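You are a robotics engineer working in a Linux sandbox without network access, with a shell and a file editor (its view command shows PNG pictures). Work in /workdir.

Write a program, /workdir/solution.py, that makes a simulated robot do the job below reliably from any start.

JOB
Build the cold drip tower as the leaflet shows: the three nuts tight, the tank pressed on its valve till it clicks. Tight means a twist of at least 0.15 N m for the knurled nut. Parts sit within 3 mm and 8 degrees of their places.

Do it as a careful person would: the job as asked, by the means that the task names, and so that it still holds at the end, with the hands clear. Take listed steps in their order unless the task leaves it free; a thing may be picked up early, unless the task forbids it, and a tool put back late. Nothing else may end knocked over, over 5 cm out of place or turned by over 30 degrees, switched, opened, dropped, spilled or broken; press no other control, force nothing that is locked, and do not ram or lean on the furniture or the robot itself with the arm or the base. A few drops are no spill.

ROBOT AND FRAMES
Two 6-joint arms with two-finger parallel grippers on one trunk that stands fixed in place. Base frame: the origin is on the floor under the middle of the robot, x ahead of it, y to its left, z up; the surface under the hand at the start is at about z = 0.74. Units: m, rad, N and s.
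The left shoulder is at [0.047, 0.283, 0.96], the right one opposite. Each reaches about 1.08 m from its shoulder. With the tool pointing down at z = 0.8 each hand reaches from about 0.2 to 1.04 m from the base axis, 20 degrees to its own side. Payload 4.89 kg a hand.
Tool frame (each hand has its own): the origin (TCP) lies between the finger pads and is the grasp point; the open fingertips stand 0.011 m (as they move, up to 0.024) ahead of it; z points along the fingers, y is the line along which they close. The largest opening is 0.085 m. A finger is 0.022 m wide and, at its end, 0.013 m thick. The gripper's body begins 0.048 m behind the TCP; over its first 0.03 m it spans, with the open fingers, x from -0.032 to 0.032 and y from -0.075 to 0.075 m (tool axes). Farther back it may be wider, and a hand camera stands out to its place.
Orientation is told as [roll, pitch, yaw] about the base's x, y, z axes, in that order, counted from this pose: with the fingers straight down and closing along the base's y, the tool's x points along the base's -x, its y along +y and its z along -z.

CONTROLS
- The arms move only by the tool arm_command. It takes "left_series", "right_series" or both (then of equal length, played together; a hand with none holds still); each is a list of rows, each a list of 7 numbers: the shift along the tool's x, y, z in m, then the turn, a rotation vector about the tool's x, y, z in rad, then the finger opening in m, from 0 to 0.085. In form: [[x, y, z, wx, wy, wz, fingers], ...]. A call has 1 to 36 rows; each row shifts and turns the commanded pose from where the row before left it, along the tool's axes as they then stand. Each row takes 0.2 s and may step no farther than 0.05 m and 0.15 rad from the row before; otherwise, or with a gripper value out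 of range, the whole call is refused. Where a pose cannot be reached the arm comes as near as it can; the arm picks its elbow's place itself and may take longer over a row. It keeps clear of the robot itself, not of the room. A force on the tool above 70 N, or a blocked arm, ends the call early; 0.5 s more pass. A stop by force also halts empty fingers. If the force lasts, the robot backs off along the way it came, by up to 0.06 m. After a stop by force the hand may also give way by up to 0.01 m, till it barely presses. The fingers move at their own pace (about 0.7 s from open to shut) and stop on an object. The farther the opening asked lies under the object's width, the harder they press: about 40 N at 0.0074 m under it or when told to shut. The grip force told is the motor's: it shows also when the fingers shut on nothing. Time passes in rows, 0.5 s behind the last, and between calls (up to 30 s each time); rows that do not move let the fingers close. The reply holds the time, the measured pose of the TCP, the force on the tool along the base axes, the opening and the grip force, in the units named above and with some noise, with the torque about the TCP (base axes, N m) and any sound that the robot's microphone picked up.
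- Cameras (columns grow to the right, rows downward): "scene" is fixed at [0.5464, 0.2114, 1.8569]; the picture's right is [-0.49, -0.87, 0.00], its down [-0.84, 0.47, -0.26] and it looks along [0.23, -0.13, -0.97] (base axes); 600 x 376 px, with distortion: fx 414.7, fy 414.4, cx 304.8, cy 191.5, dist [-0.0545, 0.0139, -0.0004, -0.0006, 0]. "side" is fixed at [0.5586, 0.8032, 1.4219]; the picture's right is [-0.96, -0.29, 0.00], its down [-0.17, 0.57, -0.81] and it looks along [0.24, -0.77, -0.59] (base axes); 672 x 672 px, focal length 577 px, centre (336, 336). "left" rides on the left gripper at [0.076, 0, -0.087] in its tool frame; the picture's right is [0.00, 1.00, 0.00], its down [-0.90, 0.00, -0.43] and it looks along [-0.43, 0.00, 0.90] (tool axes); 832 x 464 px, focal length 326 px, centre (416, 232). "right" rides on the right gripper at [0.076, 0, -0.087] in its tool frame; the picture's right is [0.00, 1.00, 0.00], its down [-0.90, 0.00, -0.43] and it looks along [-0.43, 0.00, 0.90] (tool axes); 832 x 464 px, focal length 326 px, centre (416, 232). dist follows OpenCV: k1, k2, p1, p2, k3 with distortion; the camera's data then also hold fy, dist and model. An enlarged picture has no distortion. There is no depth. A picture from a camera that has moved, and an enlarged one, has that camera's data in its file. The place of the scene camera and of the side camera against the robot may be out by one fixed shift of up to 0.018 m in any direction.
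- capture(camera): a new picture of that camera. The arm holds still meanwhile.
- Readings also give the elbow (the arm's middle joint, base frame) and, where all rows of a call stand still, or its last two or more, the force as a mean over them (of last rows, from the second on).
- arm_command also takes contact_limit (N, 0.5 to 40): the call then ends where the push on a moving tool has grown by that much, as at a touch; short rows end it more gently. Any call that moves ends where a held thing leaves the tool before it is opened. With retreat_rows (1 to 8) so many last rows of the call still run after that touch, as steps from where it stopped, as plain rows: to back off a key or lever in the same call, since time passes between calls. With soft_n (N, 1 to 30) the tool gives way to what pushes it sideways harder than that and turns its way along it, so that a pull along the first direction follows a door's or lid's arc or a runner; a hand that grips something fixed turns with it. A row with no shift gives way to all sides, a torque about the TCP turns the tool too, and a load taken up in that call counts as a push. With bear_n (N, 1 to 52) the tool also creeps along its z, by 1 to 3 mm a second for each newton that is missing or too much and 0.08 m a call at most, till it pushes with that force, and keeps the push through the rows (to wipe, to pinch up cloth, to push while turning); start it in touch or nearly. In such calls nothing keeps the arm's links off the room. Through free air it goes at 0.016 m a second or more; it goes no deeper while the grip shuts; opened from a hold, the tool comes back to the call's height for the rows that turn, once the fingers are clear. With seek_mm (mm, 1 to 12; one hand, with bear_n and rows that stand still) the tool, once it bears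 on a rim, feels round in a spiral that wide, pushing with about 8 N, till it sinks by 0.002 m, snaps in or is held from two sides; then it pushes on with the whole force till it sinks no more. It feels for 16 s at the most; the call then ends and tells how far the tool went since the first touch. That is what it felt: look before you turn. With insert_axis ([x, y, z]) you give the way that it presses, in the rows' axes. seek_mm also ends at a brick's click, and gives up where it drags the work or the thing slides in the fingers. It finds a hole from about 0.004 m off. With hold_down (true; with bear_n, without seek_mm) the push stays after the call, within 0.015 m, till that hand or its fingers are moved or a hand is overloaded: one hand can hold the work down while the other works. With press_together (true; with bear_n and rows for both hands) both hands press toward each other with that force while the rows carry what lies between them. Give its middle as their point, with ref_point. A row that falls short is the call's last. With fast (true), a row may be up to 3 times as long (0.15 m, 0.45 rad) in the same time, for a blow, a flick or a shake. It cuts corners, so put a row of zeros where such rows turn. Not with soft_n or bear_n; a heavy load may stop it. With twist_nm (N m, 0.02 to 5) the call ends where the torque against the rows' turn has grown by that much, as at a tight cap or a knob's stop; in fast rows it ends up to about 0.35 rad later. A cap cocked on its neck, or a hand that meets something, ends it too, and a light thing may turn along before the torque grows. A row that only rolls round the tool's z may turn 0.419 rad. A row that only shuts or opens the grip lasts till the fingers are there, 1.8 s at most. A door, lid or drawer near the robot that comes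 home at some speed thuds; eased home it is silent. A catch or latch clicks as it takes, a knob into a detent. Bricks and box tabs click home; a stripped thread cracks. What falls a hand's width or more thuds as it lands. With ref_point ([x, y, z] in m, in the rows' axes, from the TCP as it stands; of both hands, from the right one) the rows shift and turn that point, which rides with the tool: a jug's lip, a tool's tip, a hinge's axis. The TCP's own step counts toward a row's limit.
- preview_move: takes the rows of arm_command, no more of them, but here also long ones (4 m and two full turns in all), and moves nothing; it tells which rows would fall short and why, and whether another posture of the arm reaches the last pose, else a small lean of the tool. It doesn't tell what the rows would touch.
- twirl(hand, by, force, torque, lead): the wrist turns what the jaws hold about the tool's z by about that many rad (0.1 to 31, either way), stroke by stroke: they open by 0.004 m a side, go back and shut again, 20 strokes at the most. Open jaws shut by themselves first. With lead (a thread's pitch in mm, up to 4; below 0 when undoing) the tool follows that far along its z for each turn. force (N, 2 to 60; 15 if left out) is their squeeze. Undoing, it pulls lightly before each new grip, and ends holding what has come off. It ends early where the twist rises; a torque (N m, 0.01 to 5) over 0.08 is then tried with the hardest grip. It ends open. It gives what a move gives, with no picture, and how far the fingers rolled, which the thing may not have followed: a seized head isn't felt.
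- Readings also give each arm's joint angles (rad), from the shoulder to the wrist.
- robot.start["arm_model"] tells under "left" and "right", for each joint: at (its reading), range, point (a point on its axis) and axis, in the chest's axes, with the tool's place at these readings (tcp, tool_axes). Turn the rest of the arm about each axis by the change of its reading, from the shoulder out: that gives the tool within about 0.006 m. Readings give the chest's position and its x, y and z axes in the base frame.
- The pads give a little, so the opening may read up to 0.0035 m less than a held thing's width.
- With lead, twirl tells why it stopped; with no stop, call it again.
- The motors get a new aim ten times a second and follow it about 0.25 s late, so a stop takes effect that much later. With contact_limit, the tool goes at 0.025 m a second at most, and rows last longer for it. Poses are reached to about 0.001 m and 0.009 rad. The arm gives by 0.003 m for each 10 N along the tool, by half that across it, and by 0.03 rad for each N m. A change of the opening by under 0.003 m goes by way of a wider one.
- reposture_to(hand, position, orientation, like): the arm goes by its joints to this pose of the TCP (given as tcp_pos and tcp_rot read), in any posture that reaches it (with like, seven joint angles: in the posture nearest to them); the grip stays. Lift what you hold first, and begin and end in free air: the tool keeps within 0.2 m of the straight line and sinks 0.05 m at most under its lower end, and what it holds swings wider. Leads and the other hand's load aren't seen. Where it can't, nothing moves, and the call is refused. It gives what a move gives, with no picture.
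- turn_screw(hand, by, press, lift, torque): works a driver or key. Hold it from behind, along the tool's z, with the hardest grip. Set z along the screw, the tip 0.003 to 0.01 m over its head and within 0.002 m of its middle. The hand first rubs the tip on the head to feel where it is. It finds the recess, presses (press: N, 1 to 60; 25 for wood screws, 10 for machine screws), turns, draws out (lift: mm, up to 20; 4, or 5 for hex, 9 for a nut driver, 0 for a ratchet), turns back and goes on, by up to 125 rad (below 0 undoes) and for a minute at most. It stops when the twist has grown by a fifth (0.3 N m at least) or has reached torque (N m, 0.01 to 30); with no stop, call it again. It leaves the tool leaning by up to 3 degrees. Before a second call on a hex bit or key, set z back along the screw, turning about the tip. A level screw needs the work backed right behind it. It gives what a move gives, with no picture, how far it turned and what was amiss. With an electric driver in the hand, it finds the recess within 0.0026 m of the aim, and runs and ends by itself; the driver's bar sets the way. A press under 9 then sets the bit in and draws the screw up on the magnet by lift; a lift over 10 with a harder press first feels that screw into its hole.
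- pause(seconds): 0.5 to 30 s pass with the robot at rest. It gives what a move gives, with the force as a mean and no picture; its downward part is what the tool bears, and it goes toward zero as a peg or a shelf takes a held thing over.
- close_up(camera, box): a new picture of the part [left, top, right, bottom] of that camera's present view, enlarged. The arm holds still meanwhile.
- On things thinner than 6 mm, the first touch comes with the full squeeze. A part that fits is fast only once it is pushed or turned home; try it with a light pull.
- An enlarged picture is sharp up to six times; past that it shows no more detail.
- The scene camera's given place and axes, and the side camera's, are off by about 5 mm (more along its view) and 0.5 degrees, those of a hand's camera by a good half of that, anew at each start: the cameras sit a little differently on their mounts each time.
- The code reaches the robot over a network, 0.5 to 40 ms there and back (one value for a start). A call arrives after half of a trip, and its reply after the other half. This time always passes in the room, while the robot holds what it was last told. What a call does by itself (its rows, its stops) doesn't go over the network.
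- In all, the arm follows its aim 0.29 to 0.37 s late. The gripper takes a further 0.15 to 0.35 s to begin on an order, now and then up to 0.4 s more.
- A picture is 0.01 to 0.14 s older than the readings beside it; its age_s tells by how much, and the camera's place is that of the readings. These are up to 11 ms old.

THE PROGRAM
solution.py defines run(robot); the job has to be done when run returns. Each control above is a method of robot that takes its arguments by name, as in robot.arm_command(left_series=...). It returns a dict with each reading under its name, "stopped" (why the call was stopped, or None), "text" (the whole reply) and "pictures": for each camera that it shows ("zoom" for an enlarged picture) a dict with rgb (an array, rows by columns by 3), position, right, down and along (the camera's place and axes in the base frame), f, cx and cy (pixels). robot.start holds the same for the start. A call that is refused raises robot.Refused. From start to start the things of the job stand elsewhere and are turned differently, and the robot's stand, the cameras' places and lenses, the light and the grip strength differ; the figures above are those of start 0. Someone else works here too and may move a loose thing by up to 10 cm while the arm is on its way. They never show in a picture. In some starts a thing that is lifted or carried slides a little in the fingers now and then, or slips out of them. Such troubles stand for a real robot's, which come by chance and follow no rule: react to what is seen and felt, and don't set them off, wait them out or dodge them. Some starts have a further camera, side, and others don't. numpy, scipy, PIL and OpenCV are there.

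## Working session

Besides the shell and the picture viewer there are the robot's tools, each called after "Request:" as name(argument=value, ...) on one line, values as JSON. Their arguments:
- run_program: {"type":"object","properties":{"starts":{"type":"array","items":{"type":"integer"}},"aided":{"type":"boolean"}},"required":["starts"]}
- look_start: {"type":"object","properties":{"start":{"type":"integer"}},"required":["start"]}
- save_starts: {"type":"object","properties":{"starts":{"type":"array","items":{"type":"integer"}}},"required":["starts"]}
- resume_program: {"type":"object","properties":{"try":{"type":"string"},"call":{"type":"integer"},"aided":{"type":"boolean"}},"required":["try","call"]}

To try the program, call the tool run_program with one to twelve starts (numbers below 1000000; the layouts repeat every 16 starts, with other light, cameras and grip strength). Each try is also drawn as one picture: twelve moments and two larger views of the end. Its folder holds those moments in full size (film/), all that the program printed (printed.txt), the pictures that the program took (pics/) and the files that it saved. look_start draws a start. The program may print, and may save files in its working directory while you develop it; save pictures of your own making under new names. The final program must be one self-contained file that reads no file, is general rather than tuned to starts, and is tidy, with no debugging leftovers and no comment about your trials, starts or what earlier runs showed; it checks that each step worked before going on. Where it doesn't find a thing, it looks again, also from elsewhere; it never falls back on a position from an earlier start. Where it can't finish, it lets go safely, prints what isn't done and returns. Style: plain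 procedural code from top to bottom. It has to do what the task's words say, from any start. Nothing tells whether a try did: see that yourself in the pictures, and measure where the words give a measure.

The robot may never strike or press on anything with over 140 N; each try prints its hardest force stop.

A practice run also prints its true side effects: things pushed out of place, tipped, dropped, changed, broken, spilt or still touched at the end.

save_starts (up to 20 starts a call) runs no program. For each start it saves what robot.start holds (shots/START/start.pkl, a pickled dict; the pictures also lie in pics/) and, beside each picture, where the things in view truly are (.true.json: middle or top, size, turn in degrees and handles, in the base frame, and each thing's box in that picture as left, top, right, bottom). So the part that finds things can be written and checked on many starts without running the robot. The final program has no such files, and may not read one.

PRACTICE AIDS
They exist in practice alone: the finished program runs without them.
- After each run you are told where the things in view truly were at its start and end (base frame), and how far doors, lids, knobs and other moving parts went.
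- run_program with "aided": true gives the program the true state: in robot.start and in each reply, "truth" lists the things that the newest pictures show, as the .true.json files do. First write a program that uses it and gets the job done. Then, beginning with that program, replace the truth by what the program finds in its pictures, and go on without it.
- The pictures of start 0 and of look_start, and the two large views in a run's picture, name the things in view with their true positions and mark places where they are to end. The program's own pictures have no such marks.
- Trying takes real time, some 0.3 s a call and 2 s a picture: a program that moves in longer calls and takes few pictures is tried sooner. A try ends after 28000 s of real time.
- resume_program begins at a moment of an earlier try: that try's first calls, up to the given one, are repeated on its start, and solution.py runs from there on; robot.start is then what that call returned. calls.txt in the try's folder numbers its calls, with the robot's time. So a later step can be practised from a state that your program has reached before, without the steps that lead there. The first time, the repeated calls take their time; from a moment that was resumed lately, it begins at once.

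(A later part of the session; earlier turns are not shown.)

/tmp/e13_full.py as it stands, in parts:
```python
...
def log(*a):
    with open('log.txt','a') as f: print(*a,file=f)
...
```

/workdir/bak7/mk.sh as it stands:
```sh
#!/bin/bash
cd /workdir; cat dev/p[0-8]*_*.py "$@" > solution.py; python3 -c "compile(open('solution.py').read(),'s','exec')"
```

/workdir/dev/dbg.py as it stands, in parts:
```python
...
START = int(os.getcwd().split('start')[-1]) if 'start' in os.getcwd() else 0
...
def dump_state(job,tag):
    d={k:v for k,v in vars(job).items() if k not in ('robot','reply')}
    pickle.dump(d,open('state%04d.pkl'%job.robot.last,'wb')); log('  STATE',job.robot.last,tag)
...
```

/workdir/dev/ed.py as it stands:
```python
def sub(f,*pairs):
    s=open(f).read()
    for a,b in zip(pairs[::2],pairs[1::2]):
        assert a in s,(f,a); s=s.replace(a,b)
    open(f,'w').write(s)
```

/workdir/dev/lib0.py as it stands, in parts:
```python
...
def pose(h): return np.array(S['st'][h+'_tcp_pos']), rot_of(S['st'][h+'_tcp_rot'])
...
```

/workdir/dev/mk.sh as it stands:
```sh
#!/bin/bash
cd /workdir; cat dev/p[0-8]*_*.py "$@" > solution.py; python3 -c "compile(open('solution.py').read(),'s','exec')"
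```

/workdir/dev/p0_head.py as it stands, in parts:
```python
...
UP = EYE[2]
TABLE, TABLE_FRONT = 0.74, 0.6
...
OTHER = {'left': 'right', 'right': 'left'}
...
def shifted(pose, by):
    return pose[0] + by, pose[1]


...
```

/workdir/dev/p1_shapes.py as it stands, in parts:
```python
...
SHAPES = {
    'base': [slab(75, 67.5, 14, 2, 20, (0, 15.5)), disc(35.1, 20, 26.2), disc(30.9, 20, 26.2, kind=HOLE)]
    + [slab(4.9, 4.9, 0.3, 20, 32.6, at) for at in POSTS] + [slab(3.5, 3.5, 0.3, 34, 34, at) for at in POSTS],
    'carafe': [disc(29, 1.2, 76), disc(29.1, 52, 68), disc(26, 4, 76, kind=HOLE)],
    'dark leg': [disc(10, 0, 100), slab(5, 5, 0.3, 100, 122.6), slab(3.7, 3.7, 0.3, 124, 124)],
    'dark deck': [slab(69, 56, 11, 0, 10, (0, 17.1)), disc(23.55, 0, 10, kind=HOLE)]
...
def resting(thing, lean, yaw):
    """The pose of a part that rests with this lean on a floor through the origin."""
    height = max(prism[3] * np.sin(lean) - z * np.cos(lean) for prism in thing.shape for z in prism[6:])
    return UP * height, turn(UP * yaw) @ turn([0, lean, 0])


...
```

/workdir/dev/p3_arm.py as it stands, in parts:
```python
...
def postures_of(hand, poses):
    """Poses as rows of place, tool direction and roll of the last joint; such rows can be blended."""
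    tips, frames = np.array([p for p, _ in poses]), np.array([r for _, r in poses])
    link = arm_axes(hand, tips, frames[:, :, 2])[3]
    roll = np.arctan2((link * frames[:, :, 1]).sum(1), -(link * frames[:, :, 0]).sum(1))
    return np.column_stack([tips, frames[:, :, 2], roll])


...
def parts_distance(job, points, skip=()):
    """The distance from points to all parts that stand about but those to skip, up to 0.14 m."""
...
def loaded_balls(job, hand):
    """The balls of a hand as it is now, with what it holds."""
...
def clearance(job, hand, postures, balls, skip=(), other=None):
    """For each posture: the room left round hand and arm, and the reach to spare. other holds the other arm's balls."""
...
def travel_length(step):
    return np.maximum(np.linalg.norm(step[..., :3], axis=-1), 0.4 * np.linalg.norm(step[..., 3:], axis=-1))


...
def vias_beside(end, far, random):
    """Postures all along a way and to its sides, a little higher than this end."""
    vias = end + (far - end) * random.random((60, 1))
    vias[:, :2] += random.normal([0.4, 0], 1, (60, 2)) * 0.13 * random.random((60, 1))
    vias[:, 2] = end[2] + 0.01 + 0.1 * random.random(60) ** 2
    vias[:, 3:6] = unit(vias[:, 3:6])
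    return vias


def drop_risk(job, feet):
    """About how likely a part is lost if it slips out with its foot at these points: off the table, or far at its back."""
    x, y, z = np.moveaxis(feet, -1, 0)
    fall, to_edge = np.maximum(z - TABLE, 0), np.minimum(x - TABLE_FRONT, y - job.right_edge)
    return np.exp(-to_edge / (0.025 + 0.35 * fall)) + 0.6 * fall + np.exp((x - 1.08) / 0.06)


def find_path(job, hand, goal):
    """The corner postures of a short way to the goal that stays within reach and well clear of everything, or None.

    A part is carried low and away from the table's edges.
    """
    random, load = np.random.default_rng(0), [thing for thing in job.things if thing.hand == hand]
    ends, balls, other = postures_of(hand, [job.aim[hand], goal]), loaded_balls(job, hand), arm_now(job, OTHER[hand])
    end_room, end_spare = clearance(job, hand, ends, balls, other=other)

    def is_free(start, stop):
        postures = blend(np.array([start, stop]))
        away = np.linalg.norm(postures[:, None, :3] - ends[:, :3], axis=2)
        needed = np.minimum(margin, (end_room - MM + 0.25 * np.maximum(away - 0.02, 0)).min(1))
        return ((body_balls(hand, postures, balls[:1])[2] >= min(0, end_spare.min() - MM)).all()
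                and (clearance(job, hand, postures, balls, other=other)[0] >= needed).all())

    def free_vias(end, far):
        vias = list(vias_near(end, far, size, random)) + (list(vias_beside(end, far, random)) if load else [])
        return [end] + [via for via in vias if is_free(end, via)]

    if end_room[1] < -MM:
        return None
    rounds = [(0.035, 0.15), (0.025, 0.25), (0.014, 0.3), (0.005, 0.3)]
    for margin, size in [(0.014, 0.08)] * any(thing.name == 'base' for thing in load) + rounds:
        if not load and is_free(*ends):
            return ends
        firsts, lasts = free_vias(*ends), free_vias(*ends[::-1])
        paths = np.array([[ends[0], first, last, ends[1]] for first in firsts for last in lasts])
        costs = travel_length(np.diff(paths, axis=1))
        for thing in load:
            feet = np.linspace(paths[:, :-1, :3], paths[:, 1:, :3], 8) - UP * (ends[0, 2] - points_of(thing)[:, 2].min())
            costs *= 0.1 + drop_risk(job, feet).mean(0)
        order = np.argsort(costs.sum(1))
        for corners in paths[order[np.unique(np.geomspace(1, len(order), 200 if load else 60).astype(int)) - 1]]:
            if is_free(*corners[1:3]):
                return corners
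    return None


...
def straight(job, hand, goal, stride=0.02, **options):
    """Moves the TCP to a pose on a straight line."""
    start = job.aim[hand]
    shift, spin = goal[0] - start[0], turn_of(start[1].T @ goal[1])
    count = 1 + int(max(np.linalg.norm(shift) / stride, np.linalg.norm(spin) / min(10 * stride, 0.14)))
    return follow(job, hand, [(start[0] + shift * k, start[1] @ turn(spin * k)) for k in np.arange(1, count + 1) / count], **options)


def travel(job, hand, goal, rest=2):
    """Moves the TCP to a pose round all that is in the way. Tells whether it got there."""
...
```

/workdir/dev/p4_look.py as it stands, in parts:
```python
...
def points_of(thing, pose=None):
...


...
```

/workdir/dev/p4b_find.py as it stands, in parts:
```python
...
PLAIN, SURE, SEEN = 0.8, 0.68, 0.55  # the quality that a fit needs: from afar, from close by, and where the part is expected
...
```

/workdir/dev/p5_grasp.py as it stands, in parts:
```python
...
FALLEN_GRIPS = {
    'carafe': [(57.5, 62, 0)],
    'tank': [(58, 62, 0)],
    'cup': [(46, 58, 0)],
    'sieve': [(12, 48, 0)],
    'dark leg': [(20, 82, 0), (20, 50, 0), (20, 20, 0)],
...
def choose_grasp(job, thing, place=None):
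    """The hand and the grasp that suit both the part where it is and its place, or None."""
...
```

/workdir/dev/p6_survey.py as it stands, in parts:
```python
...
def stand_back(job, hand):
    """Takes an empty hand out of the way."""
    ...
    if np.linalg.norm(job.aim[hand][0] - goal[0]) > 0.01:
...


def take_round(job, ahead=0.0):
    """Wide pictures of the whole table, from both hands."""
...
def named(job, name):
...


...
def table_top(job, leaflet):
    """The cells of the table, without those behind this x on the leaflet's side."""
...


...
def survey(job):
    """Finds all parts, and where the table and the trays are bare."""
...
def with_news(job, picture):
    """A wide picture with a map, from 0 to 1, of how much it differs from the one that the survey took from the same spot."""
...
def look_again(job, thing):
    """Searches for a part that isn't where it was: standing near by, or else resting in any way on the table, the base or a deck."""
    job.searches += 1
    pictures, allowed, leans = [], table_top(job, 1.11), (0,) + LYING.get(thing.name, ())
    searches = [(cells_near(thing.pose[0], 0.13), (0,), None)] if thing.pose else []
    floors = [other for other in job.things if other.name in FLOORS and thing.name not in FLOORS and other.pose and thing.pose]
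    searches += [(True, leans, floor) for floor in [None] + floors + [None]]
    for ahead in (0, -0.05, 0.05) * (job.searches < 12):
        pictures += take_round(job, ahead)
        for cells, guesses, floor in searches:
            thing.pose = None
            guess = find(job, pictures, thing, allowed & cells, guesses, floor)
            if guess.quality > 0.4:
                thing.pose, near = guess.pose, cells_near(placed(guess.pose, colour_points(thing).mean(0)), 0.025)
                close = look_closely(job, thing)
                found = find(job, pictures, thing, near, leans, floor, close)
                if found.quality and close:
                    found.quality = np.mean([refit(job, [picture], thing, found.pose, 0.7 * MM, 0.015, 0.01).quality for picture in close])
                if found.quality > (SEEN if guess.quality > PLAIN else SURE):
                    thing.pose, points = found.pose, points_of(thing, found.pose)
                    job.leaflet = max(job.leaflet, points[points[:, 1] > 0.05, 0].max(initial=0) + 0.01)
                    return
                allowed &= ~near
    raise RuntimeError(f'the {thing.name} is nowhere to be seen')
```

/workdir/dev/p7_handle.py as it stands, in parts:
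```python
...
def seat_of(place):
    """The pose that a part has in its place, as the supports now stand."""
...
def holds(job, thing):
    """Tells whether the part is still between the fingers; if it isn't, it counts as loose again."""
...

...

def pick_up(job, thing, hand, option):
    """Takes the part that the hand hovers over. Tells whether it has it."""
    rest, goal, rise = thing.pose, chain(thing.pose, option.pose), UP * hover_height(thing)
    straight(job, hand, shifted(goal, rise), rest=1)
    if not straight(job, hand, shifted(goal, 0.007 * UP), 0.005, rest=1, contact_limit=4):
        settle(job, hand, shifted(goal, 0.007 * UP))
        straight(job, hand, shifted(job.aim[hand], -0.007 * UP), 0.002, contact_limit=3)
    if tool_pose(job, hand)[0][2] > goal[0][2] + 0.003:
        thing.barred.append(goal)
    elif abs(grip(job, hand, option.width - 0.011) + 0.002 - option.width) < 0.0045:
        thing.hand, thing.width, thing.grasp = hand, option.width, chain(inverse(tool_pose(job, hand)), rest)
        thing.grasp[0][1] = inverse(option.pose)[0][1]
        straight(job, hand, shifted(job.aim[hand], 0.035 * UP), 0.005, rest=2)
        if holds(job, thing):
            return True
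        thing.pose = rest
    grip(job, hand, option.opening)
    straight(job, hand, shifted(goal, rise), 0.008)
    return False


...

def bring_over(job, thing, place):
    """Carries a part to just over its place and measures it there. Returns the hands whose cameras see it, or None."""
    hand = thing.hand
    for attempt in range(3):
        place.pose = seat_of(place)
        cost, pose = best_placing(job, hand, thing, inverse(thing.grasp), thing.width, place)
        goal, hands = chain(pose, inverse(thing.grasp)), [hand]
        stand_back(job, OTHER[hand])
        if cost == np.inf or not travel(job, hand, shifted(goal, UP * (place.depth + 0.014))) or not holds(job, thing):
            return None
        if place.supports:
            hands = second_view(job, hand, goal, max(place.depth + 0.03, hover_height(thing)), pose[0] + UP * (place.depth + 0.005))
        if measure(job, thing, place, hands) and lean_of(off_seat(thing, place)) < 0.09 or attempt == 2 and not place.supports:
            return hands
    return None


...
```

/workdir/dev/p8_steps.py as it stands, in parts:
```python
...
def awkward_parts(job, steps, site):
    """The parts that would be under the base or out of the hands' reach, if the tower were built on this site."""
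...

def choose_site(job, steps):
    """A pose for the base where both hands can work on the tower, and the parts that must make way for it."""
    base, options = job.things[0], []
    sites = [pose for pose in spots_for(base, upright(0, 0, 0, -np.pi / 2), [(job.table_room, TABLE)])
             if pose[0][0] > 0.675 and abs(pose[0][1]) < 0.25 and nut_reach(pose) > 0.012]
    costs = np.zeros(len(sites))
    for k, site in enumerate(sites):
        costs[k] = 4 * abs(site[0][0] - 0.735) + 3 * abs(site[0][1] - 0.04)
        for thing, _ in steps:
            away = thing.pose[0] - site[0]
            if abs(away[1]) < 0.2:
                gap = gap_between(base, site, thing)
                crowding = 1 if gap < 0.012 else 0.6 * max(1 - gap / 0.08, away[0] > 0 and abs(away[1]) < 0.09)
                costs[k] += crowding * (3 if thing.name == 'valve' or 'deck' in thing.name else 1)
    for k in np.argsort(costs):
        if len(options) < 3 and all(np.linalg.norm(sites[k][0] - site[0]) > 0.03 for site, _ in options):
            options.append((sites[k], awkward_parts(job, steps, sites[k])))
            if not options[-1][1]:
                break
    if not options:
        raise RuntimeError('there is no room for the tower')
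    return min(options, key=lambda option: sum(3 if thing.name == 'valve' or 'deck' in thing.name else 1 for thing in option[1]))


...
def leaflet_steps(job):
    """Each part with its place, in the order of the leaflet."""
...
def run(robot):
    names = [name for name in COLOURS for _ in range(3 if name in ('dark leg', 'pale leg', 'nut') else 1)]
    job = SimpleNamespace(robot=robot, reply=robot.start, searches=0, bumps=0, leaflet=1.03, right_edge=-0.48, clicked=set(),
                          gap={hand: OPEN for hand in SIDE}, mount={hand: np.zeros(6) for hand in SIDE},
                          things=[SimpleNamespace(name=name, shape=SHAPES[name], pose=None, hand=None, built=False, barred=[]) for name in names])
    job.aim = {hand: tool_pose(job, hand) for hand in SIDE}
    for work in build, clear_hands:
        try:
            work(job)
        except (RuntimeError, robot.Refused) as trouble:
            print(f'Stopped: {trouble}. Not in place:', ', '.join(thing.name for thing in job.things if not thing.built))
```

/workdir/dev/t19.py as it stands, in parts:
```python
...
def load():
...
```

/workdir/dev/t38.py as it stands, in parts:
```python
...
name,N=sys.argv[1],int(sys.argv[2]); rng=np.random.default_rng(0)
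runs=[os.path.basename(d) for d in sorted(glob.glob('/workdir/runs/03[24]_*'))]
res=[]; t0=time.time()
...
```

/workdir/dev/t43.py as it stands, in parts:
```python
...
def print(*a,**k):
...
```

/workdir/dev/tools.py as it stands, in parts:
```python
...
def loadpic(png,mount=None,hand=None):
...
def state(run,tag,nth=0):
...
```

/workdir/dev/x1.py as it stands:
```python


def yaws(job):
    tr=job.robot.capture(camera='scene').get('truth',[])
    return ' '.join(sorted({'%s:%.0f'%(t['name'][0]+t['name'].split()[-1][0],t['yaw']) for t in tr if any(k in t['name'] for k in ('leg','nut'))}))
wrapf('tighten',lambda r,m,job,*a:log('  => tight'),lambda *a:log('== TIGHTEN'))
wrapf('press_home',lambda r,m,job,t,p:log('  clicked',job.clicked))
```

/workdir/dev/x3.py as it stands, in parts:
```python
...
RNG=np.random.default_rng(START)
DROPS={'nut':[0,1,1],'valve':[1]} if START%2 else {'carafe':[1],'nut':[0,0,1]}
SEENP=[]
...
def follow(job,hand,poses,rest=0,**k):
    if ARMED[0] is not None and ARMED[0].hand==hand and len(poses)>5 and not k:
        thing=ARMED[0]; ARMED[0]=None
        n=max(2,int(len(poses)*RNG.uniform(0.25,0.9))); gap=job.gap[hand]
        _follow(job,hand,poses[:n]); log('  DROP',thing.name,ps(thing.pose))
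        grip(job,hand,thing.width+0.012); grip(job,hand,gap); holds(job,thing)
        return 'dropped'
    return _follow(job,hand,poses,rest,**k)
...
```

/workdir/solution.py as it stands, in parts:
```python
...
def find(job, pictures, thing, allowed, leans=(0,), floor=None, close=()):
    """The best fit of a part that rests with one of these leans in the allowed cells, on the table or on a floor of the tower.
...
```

```bash
cat /tmp/new.txt
```

```text
base       n 16 overshoot  37 max  53  mean height  22  toward edge max   0  rows 25 risk 0.03 sum 0.7
dark deck  n 16 overshoot  76 max  97  mean height 108  toward edge max   0  rows 24 risk 0.19 sum 3.1
pale deck  n 17 overshoot  82 max 144  mean height 151  toward edge max  26  rows 28 risk 0.34 sum 6.8
dark leg   n 48 overshoot 102 max 170  mean height  66  toward edge max 166  rows 26 risk 0.15 sum 3.2
pale leg   n 49 overshoot  63 max 143  mean height  94  toward edge max 159  rows 25 risk 0.20 sum 3.8
cup        n 17 overshoot  85 max 103  mean height  92  toward edge max   0  rows 26 risk 0.20 sum 3.6
carafe     n 16 overshoot 100 max 182  mean height  69  toward edge max 165  rows 27 risk 0.17 sum 3.9
tank       n 17 overshoot  66 max 103  mean height 139  toward edge max  52  rows 29 risk 0.32 sum 6.8
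lid        n 17 overshoot  41 max  73  mean height 152  toward edge max   0  rows 30 risk 0.31 sum 6.8
valve      n 16 overshoot  92 max 141  mean height 146  toward edge max  79  rows 29 risk 0.35 sum 7.1
nut        n 51 overshoot  56 max 125  mean height 138  toward edge max  59  rows 27 risk 0.35 sum 6.7
plate      n 19 overshoot  44 max 127  mean height  90  toward edge max  12  rows 24 risk 0.23 sum 3.4
sieve      n 16 overshoot  91 max 113  mean height 102  toward edge max  26  rows 29 risk 0.22 sum 4.4
cpu 633.18613754 base [34, 34, 34, 34, 34, 35, 35, 35, 35, 35, 35, 35, 35, 35, 50, 52]
```

```bash
cd /workdir; SHOW="base,sieve,nut,dark leg,carafe" python3 dev/t43.py 037_start253 037_start254 | sed 's/True [^ ]* [^ ]* [^ ]* /: /' | cut -c1-260 | head -22
```

```text
037_start253
base : 693,15,31 694,20,36 697,31,38 699,41,39 702,52,41 704,62,43 706,73,44 709,83,46 711,94,48 714,104,49 716,115,51 719,125,52 718,124,52 715,111,49 711,99,47 707,86,44 703,73,41 699,61,39 696,48,36 693,33,32 691,17,26 690,0,20 688,-16,14
carafe : 928,-502,32 922,-487,60 910,-457,109 898,-428,158 881,-387,181 858,-336,177 835,-284,173 812,-233,169 790,-181,165 767,-130,161 744,-79,157 721,-27,153 704,-22,97 688,-16,40
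dark leg : 927,-185,36 926,-170,46 902,-137,52 857,-102,51 812,-68,50 767,-33,49 744,-16,48
dark leg : 927,-265,36 931,-264,68 937,-262,124 944,-259,181 896,-223,174 848,-187,168 799,-151,161 751,-116,155 703,-80,148 655,-45,142 607,-10,135 559,25,129 511,59,123 556,53,101 600,46,80 645,40,59 668,36,20
dark leg : 927,-345,36 922,-337,65 913,-320,114 903,-303,164 879,-278,173 841,-244,142 802,-209,111 764,-175,80 726,-132,67 687,-90,54 668,-68,20
sieve : 660,-449,32 673,-439,54 699,-420,90 713,-382,116 715,-327,132 717,-272,148 719,-217,164 721,-162,180 723,-106,197 706,-61,191 688,-16,186 688,-16,142 688,-16,110
nut : 845,-66,29 848,-76,39 855,-95,50 861,-113,61 862,-116,101 862,-119,141 863,-122,182 863,-125,222 864,-127,262 864,-130,302 854,-121,316 832,-100,303 810,-79,290 788,-58,277 766,-37,264 744,-16,251
nut : 803,140,29 802,152,59 799,176,110 798,174,157 798,147,200 798,119,242 782,97,262 749,80,259 717,62,256 684,45,253 668,36,232
nut : 898,34,30 894,30,60 886,20,112 877,10,164 869,-0,216 842,-14,252 796,-31,274 751,-49,295 705,-66,316 690,-67,290 675,-68,264 668,-68,232
037_start254
base : 799,29,32 799,29,36 760,44,14 760,44,-0
carafe : 673,-62,31 693,-54,51 732,-38,83 746,2,62 759,43,42 760,44,20
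dark leg : 928,-184,36 915,-158,43 888,-105,49 862,-54,51 839,-5,50 816,44,48 816,44,20
dark leg : 929,-264,36 938,-241,51 958,-193,73 920,-151,87 882,-108,101 844,-66,115 806,-24,129 768,18,143 730,60,157 692,103,171 711,100,122 730,97,73 740,96,20
dark leg : 928,-344,36 932,-343,68 941,-340,124 949,-337,181 907,-298,174 865,-258,168 824,-219,161 782,-179,154 740,-140,148 699,-100,141 657,-61,135 616,-21,129 574,18,122 621,11,101 669,3,80 716,-4,59 740,-8,20
sieve : 620,-337,33 643,-332,40 691,-321,46 739,-310,52 745,-260,79 752,-211,105 759,-161,131 765,-111,157 772,-62,184 770,-10,193 760,44,186 760,44,142 760,44,110
nut : 634,37,30 629,28,42 631,26,77 645,38,133 659,50,189 673,63,245 707,64,268 762,54,260 816,44,251
nut : 745,155,31 752,161,40 764,173,49 777,184,58 790,196,66 802,207,75 815,218,84 828,229,93 822,230,119 798,221,164 773,213,208 749,204,252 744,150,251 740,96,251
nut : 616,206,30 621,192,54 631,167,100 642,143,154 652,119,208 663,95,261 683,65,281 711,28,266 740,-8,251
base       n  2 overshoot  44 max  53  mean height  28  toward edge max   0  rows 32 risk 0.06 sum 2.2
dark deck  n  2 overshoot  83 max  96  mean height 109  toward edge max   0  rows 25 risk 0.20 sum 3.5
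```

```bash
cd /workdir/dev; python3 - <<'E'
from ed import sub
sub('p3_arm.py','''    return np.exp(-to_edge / (0.025 + 0.35 * fall)) + 0.6 * fall + np.exp((x - 1.08) / 0.06)
''','''    return np.exp(-(np.maximum(to_edge, 0) / (0.04 + 0.3 * fall)) ** 2) + 0.4 * fall + np.exp((x - 1.1) / 0.06)
''')
sub('p3_arm.py','''        return [end] + [via for via in vias if is_free(end, via)]
''','''        return [end] + [via for via in vias if via[0] >= nearest and is_free(end, via)]
''')
sub('p3_arm.py','''    end_room, end_spare = clearance(job, hand, ends, balls, other=other)
''','''    end_room, end_spare = clearance(job, hand, ends, balls, other=other)
    nearest = min(0.66, ends[:, 0].min()) if load else 0
''')
sub('p3_arm.py','costs *= 0.1 + drop_risk','costs *= 0.04 + drop_risk')
sub('p7_handle.py','''        straight(job, hand, shifted(job.aim[hand], 0.035 * UP), 0.005, rest=2)
''','''        straight(job, hand, shifted(job.aim[hand], UP * (0.015 if near_edge(thing) else 0.035)), 0.005, rest=2)
''')
sub('p7_handle.py','''def pick_up(job''','''def near_edge(thing):
    return thing.pose[0][0] < TABLE_FRONT + 0.085 and thing.pose[0][2] < TABLE + 0.06


def pick_up(job''')
sub('p7_handle.py','''def bring_over(job''','''def draw_inward(job, thing):
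    """Takes a part that was picked up near the table's edge well over the table, before it is lifted any higher."""
    hand, (x, y, _) = thing.hand, thing.pose[0]
    steps = [np.array([to - x, aside, 0.03]) for to in (0.73, 0.76, 0.79) for aside in np.arange(-0.3, 0.31, 0.03) if abs(y + aside) < 0.42]
    poses = [shifted(job.aim[hand], step) for step in sorted(steps, key=np.linalg.norm)]
    room, spare = clearance(job, hand, postures_of(hand, poses), loaded_balls(job, hand))
    for k in np.flatnonzero((room > 0.025) & (spare > 0.01))[:1]:
        travel(job, hand, poses[k], rest=0)


def bring_over(job''')
sub('p7_handle.py','''    hand = thing.hand
    for attempt in range(3):
        place.pose = seat_of(place)
''','''    hand = thing.hand
    stand_back(job, OTHER[hand])
    if near_edge(thing) and place.supports:
        draw_inward(job, thing)
    for attempt in range(3 * holds(job, thing)):
        place.pose = seat_of(place)
''')
E
cd /workdir; dev/mk.sh dev/dbg.py dev/x1.py;  SHOW="base,sieve,nut,dark leg,carafe,plate,valve" python3 dev/t43.py 037_start253 037_start254 037_start258| sed 's/True [^ ]* /: /' | grep "^0\|: 6[0-8]\|leg" | cut -c1-300 | head -32
```

```text
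037_start253
dark leg : 927,-185,18 927,-185,27 927,-185,36 926,-170,46 902,-137,52 857,-102,51 812,-68,50 767,-33,49 744,-16,48
dark leg : 927,-265,19 927,-265,27 927,-265,36 925,-238,48 922,-182,63 918,-126,78 915,-70,93 911,-14,109 880,30,95 849,73,81 806,85,70 751,65,61 696,46,52 668,36,20
dark leg : 927,-345,19 927,-345,28 927,-345,36 922,-337,65 913,-320,114 903,-303,164 878,-272,183 837,-226,171 796,-180,160 757,-142,137 721,-112,101 686,-83,66 668,-68,20
sieve : 660,-449,13 677,-444,23 712,-429,38 730,-419,47 753,-381,72 777,-342,97 773,-286,114 770,-231,131 767,-175,148 763,-119,166 760,-64,183 757,-8,200 711,-13,190 688,-16,158 688,-16,126
037_start254
carafe : 673,-62,12 687,-69,21 716,-84,36 730,-92,45 737,-55,64 747,-10,72 756,26,51 760,44,20
dark leg : 928,-184,18 928,-184,27 928,-184,36 915,-158,43 888,-105,49 862,-54,51 839,-5,50 816,44,48 816,44,20
dark leg : 929,-264,18 929,-264,27 929,-264,36 932,-263,68 940,-259,124 948,-256,181 914,-208,179 880,-160,178 846,-112,176 811,-64,175 777,-17,174 743,31,173 709,79,172 702,101,147 721,99,97 740,96,48
dark leg : 928,-344,19 928,-344,28 928,-344,36 932,-343,68 941,-340,124 949,-337,181 912,-289,179 875,-241,178 839,-192,176 802,-144,175 765,-96,174 729,-48,172 692,0,171 711,-3,122 730,-6,73 740,-8,20
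sieve : 620,-337,13 646,-339,23 702,-339,38 730,-337,47 741,-285,63 751,-234,79 762,-182,95 772,-141,124 781,-99,153 790,-58,182 783,-10,193 760,44,186 760,44,142 760,44,110
plate : 672,107,13 687,121,32 716,151,47 730,167,47 754,201,73 777,235,100 801,269,126 808,218,145 814,167,163 820,116,181 827,65,200 782,51,190 760,44,166
nut : 634,37,11 641,14,24 656,-33,44 671,-79,63 704,-104,72 729,-109,58 732,-113,53 741,-117,87 756,-122,139 771,-127,191 785,-132,244 800,-137,296 805,-86,283 809,-34,270 814,18,257 816,44,232
nut : 616,206,11 644,211,20 691,223,32 730,236,45 717,251,64 692,279,102 667,308,141 668,253,161 668,198,181 668,143,201 669,88,222 669,32,242 669,-23,263 669,-78,283 705,-43,267 740,-8,251
037_start258
plate : 684,88,13 694,77,26 712,57,43 722,18,56 721,-40,65 720,-98,74 720,-156,83 719,-214,92 719,-272,101 718,-329,110 717,-387,119 719,-424,96 722,-440,41 724,-448,-0
dark leg : 929,-185,19 929,-185,28 929,-185,37 918,-163,45 889,-119,52 854,-72,59 843,-16,54 833,40,50 828,68,20
dark leg : 929,-265,19 929,-265,28 929,-265,37 931,-241,45 936,-194,52 921,-149,64 888,-107,81 854,-64,97 821,-22,114 787,20,130 754,63,147 721,105,163 714,125,147 733,122,97 752,120,48
dark leg : 929,-345,19 929,-345,28 929,-345,37 928,-315,43 927,-255,47 926,-196,51 924,-136,55 923,-77,59 882,-82,87 839,-49,74 795,-17,61 752,16,48
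nut : 681,-2,11 692,-24,20 716,-54,35 730,-62,45 767,-87,72 768,-91,131 768,-96,190 769,-100,249 769,-105,308 766,-60,297 762,-15,285 759,30,274 755,75,262 752,120,251
nut : 652,232,12 672,232,19 713,232,26 730,232,46 718,263,58 747,250,105 776,238,153 805,225,200 833,213,248 862,200,295 891,187,343 873,166,331 856,145,320 838,123,308 821,102,297 804,80,285 786,59,274 769,37,262 752,16,251
valve : 670,-93,12 672,-79,38 674,-50,84 677,-21,131 677,34,125 677,89,120 678,144,114 678,199,109 713,205,66 743,223,62 769,255,96 795,287,130 810,281,166 815,236,203 819,192,241 824,147,278 798,108,259 772,68,239 772,68,205
dark leg   n  9 overshoot 100 max 169  mean height  70  toward edge max  48  rows 27 risk 0.13 sum 2.7
pale leg   n  9 overshoot  71 max 180  mean height 100  toward edge max  12  rows 24 risk 0.19 sum 3.3
```

```bash
cd /workdir/dev; python3 - <<'E'
from ed import sub
sub('p3_arm.py','''    """Postures all along a way and to its sides, a little higher than this end."""
    vias = end + (far - end) * random.random((60, 1))
    vias[:, :2] += random.normal([0.4, 0], 1, (60, 2)) * 0.13 * random.random((60, 1))
    vias[:, 2] = end[2] + 0.01 + 0.1 * random.random(60) ** 2
''','''    """Postures all along a way and to its sides, from a little higher than this end to well over both ends."""
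    vias = end + (far - end) * random.random((80, 1)) ** 2
    vias[:, :2] += random.normal([0.3, 0], 1, (80, 2)) * 0.1 * random.random((80, 1))
    vias[:, 2] = end[2] + 0.01 + (max(far[2] - end[2], 0) + 0.1) * random.random(80) ** 1.5
''')
sub('p3_arm.py','''        costs = travel_length(np.diff(paths, axis=1))
        for thing in load:
            feet = np.linspace(paths[:, :-1, :3], paths[:, 1:, :3], 8) - UP * (ends[0, 2] - points_of(thing)[:, 2].min())
            costs *= 0.04 + drop_risk(job, feet).mean(0)
''','''        costs = travel_length(np.diff(paths, axis=1))
        for thing in load:
            feet = np.linspace(paths[:, :-1, :3], paths[:, 1:, :3], 8) - UP * (ends[0, 2] - points_of(thing)[:, 2].min())
            costs *= 0.04 + drop_risk(job, feet).mean(0) + 10 * (parts_distance(job, feet[1:-1, :, 1]).min(0) < min(margin, end_room.min()))[:, None]
''')
E
cd /workdir; dev/mk.sh dev/dbg.py dev/x1.py;  SHOW="base,sieve,nut,dark leg,carafe,plate,valve" python3 dev/t43.py 037_start253 037_start254 037_start258| sed 's/True [^ ]* /: /' | grep "^0\|nut\|valve\|risk\|cpu" | cut -c1-300
```

```text
037_start253
nut : 845,-66,12 845,-66,21 845,-66,29 864,-55,45 866,-65,74 867,-75,102 869,-85,130 871,-95,159 873,-105,187 875,-115,216 877,-125,244 878,-135,273 854,-113,269 829,-92,265 805,-70,261 781,-48,257 756,-27,253 744,-16,232
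nut : 803,140,12 803,140,21 803,140,29 811,141,53 827,142,90 842,143,128 841,138,172 821,126,221 802,113,270 757,88,264 713,62,257 668,36,251
nut : 898,34,12 898,34,21 898,34,30 905,37,54 917,43,95 899,23,133 881,2,170 863,-19,208 845,-40,245 827,-60,283 793,-70,293 743,-69,276 693,-69,259 668,-68,232
valve : 769,-459,13 769,-459,22 769,-459,31 770,-436,53 772,-391,87 774,-346,122 776,-302,156 778,-257,191 780,-212,226 773,-166,248 756,-121,259 740,-75,269 705,-36,249 688,-16,216
037_start254
nut : 634,37,11 658,45,25 669,-3,32 680,-51,39 701,-87,43 730,-113,45 755,-146,86 780,-179,127 805,-212,168 820,-200,199 827,-144,220 833,-88,240 839,-33,261 846,23,281 816,44,251
nut : 745,155,14 745,155,23 745,155,31 747,163,42 751,177,55 755,192,67 759,207,80 763,221,93 767,235,106 781,234,137 804,218,186 828,202,234 851,186,284 807,150,270 762,114,257 740,96,232
nut : 616,206,11 641,206,23 687,216,36 730,236,45 743,247,66 768,268,109 793,289,151 798,246,183 804,204,215 809,161,248 815,118,280 802,76,287 771,34,269 740,-8,251
valve : 790,-448,13 790,-448,21 790,-448,30 792,-424,38 797,-376,47 800,-328,66 801,-281,98 801,-234,129 802,-187,160 803,-140,191 803,-93,223 804,-46,254 790,-0,259 760,44,239 760,44,205
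037_start258
nut : 800,-103,13 800,-103,22 800,-103,30 799,-100,62 797,-96,117 794,-92,171 792,-88,226 804,-39,249 816,10,273 824,49,258 828,68,232
nut : 681,-2,11 697,-26,21 721,-56,36 730,-62,45 754,-95,86 779,-128,127 803,-161,168 818,-154,201 822,-105,227 826,-57,252 830,-9,277 834,40,302 801,72,282 768,104,261 752,120,232
nut : 652,232,12 652,232,16 704,232,36 730,232,46 742,244,65 754,256,84 766,268,103 778,279,122 790,291,142 799,278,170 803,240,206 807,202,242 812,164,278 817,126,314 805,88,316 779,52,283 752,16,251
valve : 670,-93,12 674,-78,36 681,-49,78 687,-19,120 687,36,124 686,92,128 686,148,132 685,204,137 684,260,141 684,316,145 691,321,131 707,275,96 722,230,62 743,223,62 769,255,96 795,287,130 817,284,165 837,247,200 856,210,236 875,173,272 841,138,261 806,103,250 772,68,239 772,68,205
base       n  3 overshoot  42 max  57  mean height  29  toward edge max   2  rows 30 risk 0.06 sum 2.5
dark deck  n  3 overshoot  70 max  78  mean height 109  toward edge max   0  rows 24 risk 0.19 sum 3.1
pale deck  n  3 overshoot  73 max  77  mean height 160  toward edge max   0  rows 29 risk 0.28 sum 5.8
dark leg   n  9 overshoot  98 max 169  mean height  66  toward edge max  68  rows 26 risk 0.12 sum 2.4
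pale leg   n  9 overshoot  67 max 137  mean height  99  toward edge max   8  rows 25 risk 0.19 sum 3.4
cup        n  3 overshoot  83 max  92  mean height  96  toward edge max   0  rows 25 risk 0.22 sum 3.8
carafe     n  3 overshoot  64 max  96  mean height  50  toward edge max   0  rows 24 risk 0.09 sum 1.6
tank       n  3 overshoot  62 max  74  mean height 137  toward edge max   0  rows 30 risk 0.28 sum 6.0
lid        n  3 overshoot  40 max  50  mean height 159  toward edge max   0  rows 29 risk 0.33 sum 7.1
valve      n  3 overshoot  66 max  67  mean height 136  toward edge max   0  rows 37 risk 0.27 sum 7.9
nut        n  9 overshoot  58 max 100  mean height 146  toward edge max   8  rows 31 risk 0.26 sum 5.9
plate      n  4 overshoot  49 max  79  mean height  87  toward edge max   0  rows 26 risk 0.19 sum 3.1
sieve      n  3 overshoot  89 max  91  mean height 100  toward edge max   0  rows 32 risk 0.18 sum 4.3
cpu 110.417675824 base [35, 35, 57]
```

```bash
cd /workdir/dev; python3 - <<'E'
from ed import sub
sub('p7_handle.py','np.arange(-0.3, 0.31, 0.03) if abs(y + aside) < 0.42]','np.linspace(-0.18, 0.18, 13) if abs(y + aside) < 0.48]')
E
cat > t45.py <<'E'
from tools import *
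for r_ in sorted(sum([glob.glob('/workdir/runs/%s*'%n) for n in sys.argv[1:]],[]),key=lambda r:int(r.split('start')[-1])%16):
    job=state(os.path.basename(r_),'',0); V=pickle.load(open(r_+'/survey.pkl','rb'))
    old=job.site[0]
    site,awk=choose_site(job,leaflet_steps(job))
    print(int(r_.split('start')[-1])%16,job.things[0].pose[0][:2].round(3),'old',old[:2].round(3),re.search(r'SITE.*l0.0 (\[.*\])',open(r_+'/log.txt').read())[1],'new',site[0][:2].round(3),[t.name for t in awk],flush=True)
E
python3 - <<'E'
from ed import sub
sub('p8_steps.py','''        costs[k] = 4 * abs(site[0][0] - 0.735) + 3 * abs(site[0][1] - 0.04)
''','''        costs[k] = 8 * drop_risk(job, site[0] + 0.23 * UP) + 4 * abs(site[0][0] - 0.735) + 3 * abs(site[0][1] - 0.04)
''')
sub('p8_steps.py','''        if len(options) < 3 and all(np.linalg.norm(sites[k][0] - site[0]) > 0.03 for site, _ in options):
            options.append((sites[k], awkward_parts(job, steps, sites[k])))
            if not options[-1][1]:
                break
''','''        if len(options) < 3 and all(np.linalg.norm(sites[k][0] - site[0]) > 0.03 for _, site, _ in options):
            awkward = awkward_parts(job, steps, sites[k])
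            options.append((costs[k] / 2 + sum(trouble_of(thing) for thing in awkward), sites[k], awkward))
            if not awkward:
                break
''')
sub('p8_steps.py','''    return min(options, key=lambda option: sum(3 if thing.name == 'valve' or 'deck' in thing.name else 1 for thing in option[1]))
''','''    return min(options, key=lambda option: option[0])[1:]
''')
sub('p8_steps.py',"crowding * (3 if thing.name == 'valve' or 'deck' in thing.name else 1)","crowding * trouble_of(thing)")
sub('p8_steps.py','''def choose_site(job, steps):''','''def trouble_of(thing):
    """How much trouble it is to set a part aside."""
    return 3 if thing.name == 'valve' or 'deck' in thing.name else 1


def choose_site(job, steps):''')
E
python3 t45.py 037 036_start24[89] 036_start25[01]
```

```text
0 [0.818 0.028] old [0.772 0.08 ] ['nut'] new [0.772 0.08 ] ['nut']
1 [0.85  0.043] old [ 0.736 -0.004] [] new [0.796 0.128] ['plate']
2 [0.847 0.024] old [0.772 0.068] ['plate'] new [0.772 0.068] ['plate']
3 [0.847 0.021] old [0.772 0.068] ['nut'] new [0.772 0.068] ['nut']
4 [0.777 0.037] old [0.796 0.128] [] new [0.796 0.128] []
5 [0.821 0.039] old [0.772 0.08 ] [] new [0.772 0.08 ] []
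6 [ 0.807 -0.031] old [0.784 0.092] [] new [0.784 0.092] []
7 [0.777 0.104] old [0.736 0.056] [] new [0.796 0.128] []
8 [0.795 0.115] old [0.736 0.176] ['plate'] new [0.772 0.14 ] []
9 [0.795 0.015] old [ 0.736 -0.016] ['lid'] new [ 0.748 -0.04 ] ['lid']
10 [ 0.977 -0.016] old [ 0.676 -0.028] ['plate', 'pale deck'] new [ 0.76 -0.04] ['pale deck', 'nut']
11 [0.77  0.058] old [0.736 0.056] [] new [0.772 0.068] []
12 [0.795 0.015] old [ 0.712 -0.052] ['cup', 'tank'] new [0.76  0.068] ['nut']
13 [0.693 0.015] old [ 0.688 -0.016] [] new [ 0.76 -0.04] ['cup', 'nut']
14 [0.799 0.029] old [0.76  0.044] [] new [0.76  0.044] []
15 [0.826 0.02 ] old [0.772 0.08 ] ['nut'] new [0.772 0.08 ] ['nut']
```

```bash
cd /workdir/dev; cat > t46.py <<'E'
from tools import *
job=state('037_start262','tank',0); thing=named(job,'tank')[0]
thing.pose=shifted(resting(thing,np.pi/2,np.radians(0.5)),np.array([0.9514,0.0781,TABLE]))
print(thing.pose,[ (t.name,t.pose[0].round(2)) for t in job.things if not t.built])
for g in [(58,62,0),(58,45,0),(58,28,0),(38,7,0),(76,45,30),(80,39,90),(70,45,20)]:
    FALLEN_GRIPS['tank']=[g]
    c=choose_grasp(job,thing); print(g,c and (c[0],round(c[1].cost,2),(thing.pose[1]@c[1].pose[1])[:,2].round(2)))
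E
python3 t46.py; sed -i "s/03\[24\]_\*/03[67]_*/" t38.py; (python3 t38.py tank 150 | tail -22 > /tmp/a.txt &) ; python3 t38.py nut 150 | tail -22; sleep 20; cat /tmp/a.txt
```

```text
(array([0.9514, 0.0781, 0.769 ]), array([[ 2.22036150e-16, -8.72653550e-03,  9.99961923e-01],
       [ 1.93768013e-18,  9.99961923e-01,  8.72653550e-03],
       [-1.00000000e+00,  0.00000000e+00,  2.22044605e-16]])) [('tank', array([0.95, 0.08, 0.77])), ('lid', array([ 0.72, -0.45,  0.74]))]
(58, 62, 0) None
(58, 45, 0) None
(58, 28, 0) None
(38, 7, 0) None
(76, 45, 30) None
(80, 39, 90) None
(70, 45, 20) None
036_start246 [0.92 0.01 0.74] yaw 121 lean 57 gap 0.028 ['tank']
037_start258 [0.7  0.05 0.74] yaw 111 lean 57 gap 0.008 None
036_start244 [0.88 0.19 0.74] yaw 29 lean 90 gap 0.002 None
nut graspable 0.98 with clearing 0.99 138 44s
036_start246 [0.83 0.18 0.74] yaw 122 lean 180 gap 0.001 None
037_start258 [ 1.1  -0.09  0.74] yaw 173 lean 180 gap 0.140 None
036_start244 [ 1.05 -0.01  0.74] yaw -15 lean 180 gap 0.140 None
036_start246 [0.88 0.05 0.74] yaw 23 lean 90 gap 0.010 None
036_start242 [ 1.03 -0.05  0.74] yaw -20 lean 90 gap 0.140 None
036_start248 [0.85 0.12 0.74] yaw 44 lean 180 gap 0.002 None
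036_start244 [1.09 0.01 0.74] yaw 24 lean 180 gap 0.140 None
037_start258 [1.03 0.03 0.74] yaw -22 lean 180 gap 0.140 None
036_start242 [ 1.03 -0.15  0.74] yaw -38 lean 90 gap 0.140 None
037_start257 [ 0.77 -0.06  0.74] yaw 5 lean 180 gap 0.001 None
036_start242 [ 1.07 -0.09  0.74] yaw 124 lean 90 gap 0.140 None
tank graspable 0.91 with clearing 0.91 125 15s
```

```bash
cd /workdir/dev; python3 - <<'E'
from ed import sub
sub('p6_survey.py','''    """Searches for a part that isn't where it was: standing near by, or else resting in any way on the table, the base or a deck."""
''','''    """Searches for a part that isn't where it was: standing near by, or else resting in any way on the table, the base or a deck,
    wherever the pictures show something new.
    """
''')
sub('p6_survey.py','''        pictures += take_round(job, ahead)
        for cells, guesses, floor in searches:
            thing.pose = None
            guess = find(job, pictures, thing, allowed & cells, guesses, floor)
''','''        pictures += take_round(job, ahead)
        compared = [with_news(job, picture) for picture in pictures]
        for cells, guesses, floor in searches:
            thing.pose, views = None, compared if cells is True else pictures
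            guess = find(job, views, thing, allowed & cells, guesses, floor)
''')
sub('p6_survey.py','found = find(job, pictures, thing, near, leans, floor, close)','found = find(job, views, thing, near, leans, floor, close)')
sub('p8_steps.py','''right_edge=-0.48, clicked=set(),
''','''right_edge=-0.48, clicked=set(), first_round=[],
''')
sub('dbg.py',"if k not in ('robot','reply')","if k not in ('robot','reply','first_round')")
E
cd /workdir; dev/mk.sh dev/dbg.py dev/x1.py; awk 'length>150' solution.py | head -20 | cut -c1-170; python3 dev/t17.py 7 /workdir/runs/029_start176/survey.pkl 2>&1 | tail -3; ls dev/t*.py | head -0; grep -l "def survey\|survey(" dev/t*.py
```

```text
NAMES={'tower base':'base','coffee carafe':'carafe','filter cup':'cup','filter sieve':'sieve','shower plate':'plate','drip valve':'valve','tank lid':'lid','knurled nut':'
    log('   ',tag,h[0],mm(st[h+'_tcp_pos']),'F',st[h+'_wrist_force'],'T',st[h+'_wrist_torque'],'gap',st[h+'_finger_gap'],st[h+'_finger_force'],extra(st))
    p=np.array([t['centre'][0],t['centre'][1],t['foot_top_z'][0]])-turn(UP*yaw)@[0,{'base':15.5,'dark deck':17.1,'pale deck':17.1}.get(thing.name,0)*MM,0]
    e=[l for l in extra(reply) if ('heard' in l or 'left the tool' in l or 'short by' in l or ('stopped' in l and 'contact' not in l and 'as was asked' not in l))]
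    pickle.dump(dict(things=[(t.name,t.pose) for t in job.things],mount=job.mount,white=job.white,on_table=job.on_table,table_room=job.table_room,tray_room=job.tray_room,
wrapf('move',lambda r,m,job,thing,place:log('  =>',r,thing.name,ps(thing.pose),'seat',mm(thing.pose[0]-seat_of(place)[0])),lambda job,thing,place:log('== MOVE',thing.name
wrapf('hover_over',lambda r,m,job,thing,hand,o:log('  hover',r,qs(),'d',mm(thing.pose[0]-m[0]),'l%.1f'%np.degrees(lean_of(thing.pose)),truth(job,thing)),lambda job,thing,
wrapf('pick_up',lambda r,m,job,thing,hand,o:log('  pick',r,hand,'tilt %.0f w%.0f'%(np.degrees(lean_of((0,-(m[1]@o.pose[1])))),o.width*1000),qs(),'gap',job.reply[hand+'_fi
    log('  meas%d'%NREC[0],r,qs(),'moved',mm(thing.pose[0]-m[0][0]),'seat moved',mm(tgt[0]-m[1][0]),'off',mm(thing.pose[0]-tgt[0]),'y%.1f l%.1f'%(np.degrees(wrap(yaw_of(t
    pickle.dump(dict(pics=[dict(p,image=cv2.imencode('.jpg',p['image'].round().astype(np.uint8),[1,95])[1]) for p in PICS[-len(hands):]],index=[t is thing for t in job.th
wrapf('lower',lambda r,m,job,thing,place:log('  lower',mm(thing.pose[0]-seat_of(place)[0]),'from',mm(m),'F',job.reply.get((thing.hand or 'left')+'_wrist_force'),'stop' if
The tank was pressed down, but no click was heard.
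The tank is in place.
The lid is in place.
dev/t14.py
dev/t15.py
dev/t16.py
dev/t17.py
dev/t33.py
```

```bash
cd /workdir/dev; cat > t47.py <<'E'
# replay of the survey on recorded wide pictures, compared with the survey that the run made
from tools import *
import tools
for r_ in sorted(sum([glob.glob('/workdir/runs/%s*'%n) for n in sys.argv[1:]],[])):
    V=pickle.load(open(r_+'/survey.pkl','rb'))
    allf=[f for f in sorted(glob.glob(r_+'/pics/*.png'),key=lambda f:int(os.path.basename(f).split('_')[0])) if 'zoom' not in f and not os.path.basename(f).startswith('000')][:8]
    names=[n for n,_ in V['things']]
    job=SimpleNamespace(mount=V['mount'],white=V['white'],on_table=V['on_table'],things=[SimpleNamespace(name=n,shape=SHAPES[n],pose=None,hand=None,built=False) for n in names])
    pics=[loadpic(f,job.mount['left' if 'left' in f else 'right']) for f in allf]
    for _ in range(2):
        q=[]
        for t in job.things:
            f=find(job,pics,t,table_top(job,1.015)); t.pose=f.pose if f.quality>SURE else None; q.append(f.quality)
    bad=[(t.name,round(a,2),t.pose and t.pose[0].round(3)) for t,a in zip(job.things,q) if a<PLAIN or min(np.linalg.norm(p[0]-t.pose[0]) for n,p in V['things'] if n==t.name)>0.004]
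    print(os.path.basename(r_),'min q %.2f'%min(q),bad,flush=True)
E
(python3 t47.py 037 > /tmp/a.txt &); python3 t47.py 036; sleep 15; cat /tmp/a.txt
```

```text
036_start240 min q 0.88 []
036_start241 min q 0.86 []
036_start242 min q 0.87 []
036_start243 min q 0.86 []
036_start244 min q 0.84 []
036_start245 min q 0.84 []
036_start246 min q 0.85 []
036_start247 min q 0.89 []
036_start248 min q 0.85 []
036_start249 min q 0.84 []
036_start250 min q 0.87 []
036_start251 min q 0.84 []
037_start252 min q 0.86 []
037_start253 min q 0.89 []
037_start254 min q 0.88 []
037_start255 min q 0.87 []
037_start256 min q 0.87 []
037_start257 min q 0.88 []
037_start258 min q 0.87 []
037_start259 min q 0.87 []
037_start260 min q 0.88 []
037_start261 min q 0.87 []
037_start262 min q 0.87 []
037_start263 min q 0.85 []
```

```bash
cd /workdir; python3 - <<'E'
s=open('dev/x3.py').read()
s=s.replace("DROPS={'nut':[0,1,1],'valve':[1]} if START%2 else {'carafe':[1],'nut':[0,0,1]}","DROPS={n:[1] for n in [('sieve','nut'),('cup','pale deck'),('plate','tank'),('carafe','valve'),('dark deck','lid'),('nut','pale deck')][START%6]}")
s=s.replace("RNG.uniform(0.25,0.9)","RNG.uniform(0.1,0.7)")
open('dev/x3.py','w').write(s)
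E
dev/mk.sh dev/dbg.py dev/x1.py dev/x3.py
```

```text
(no output)
```

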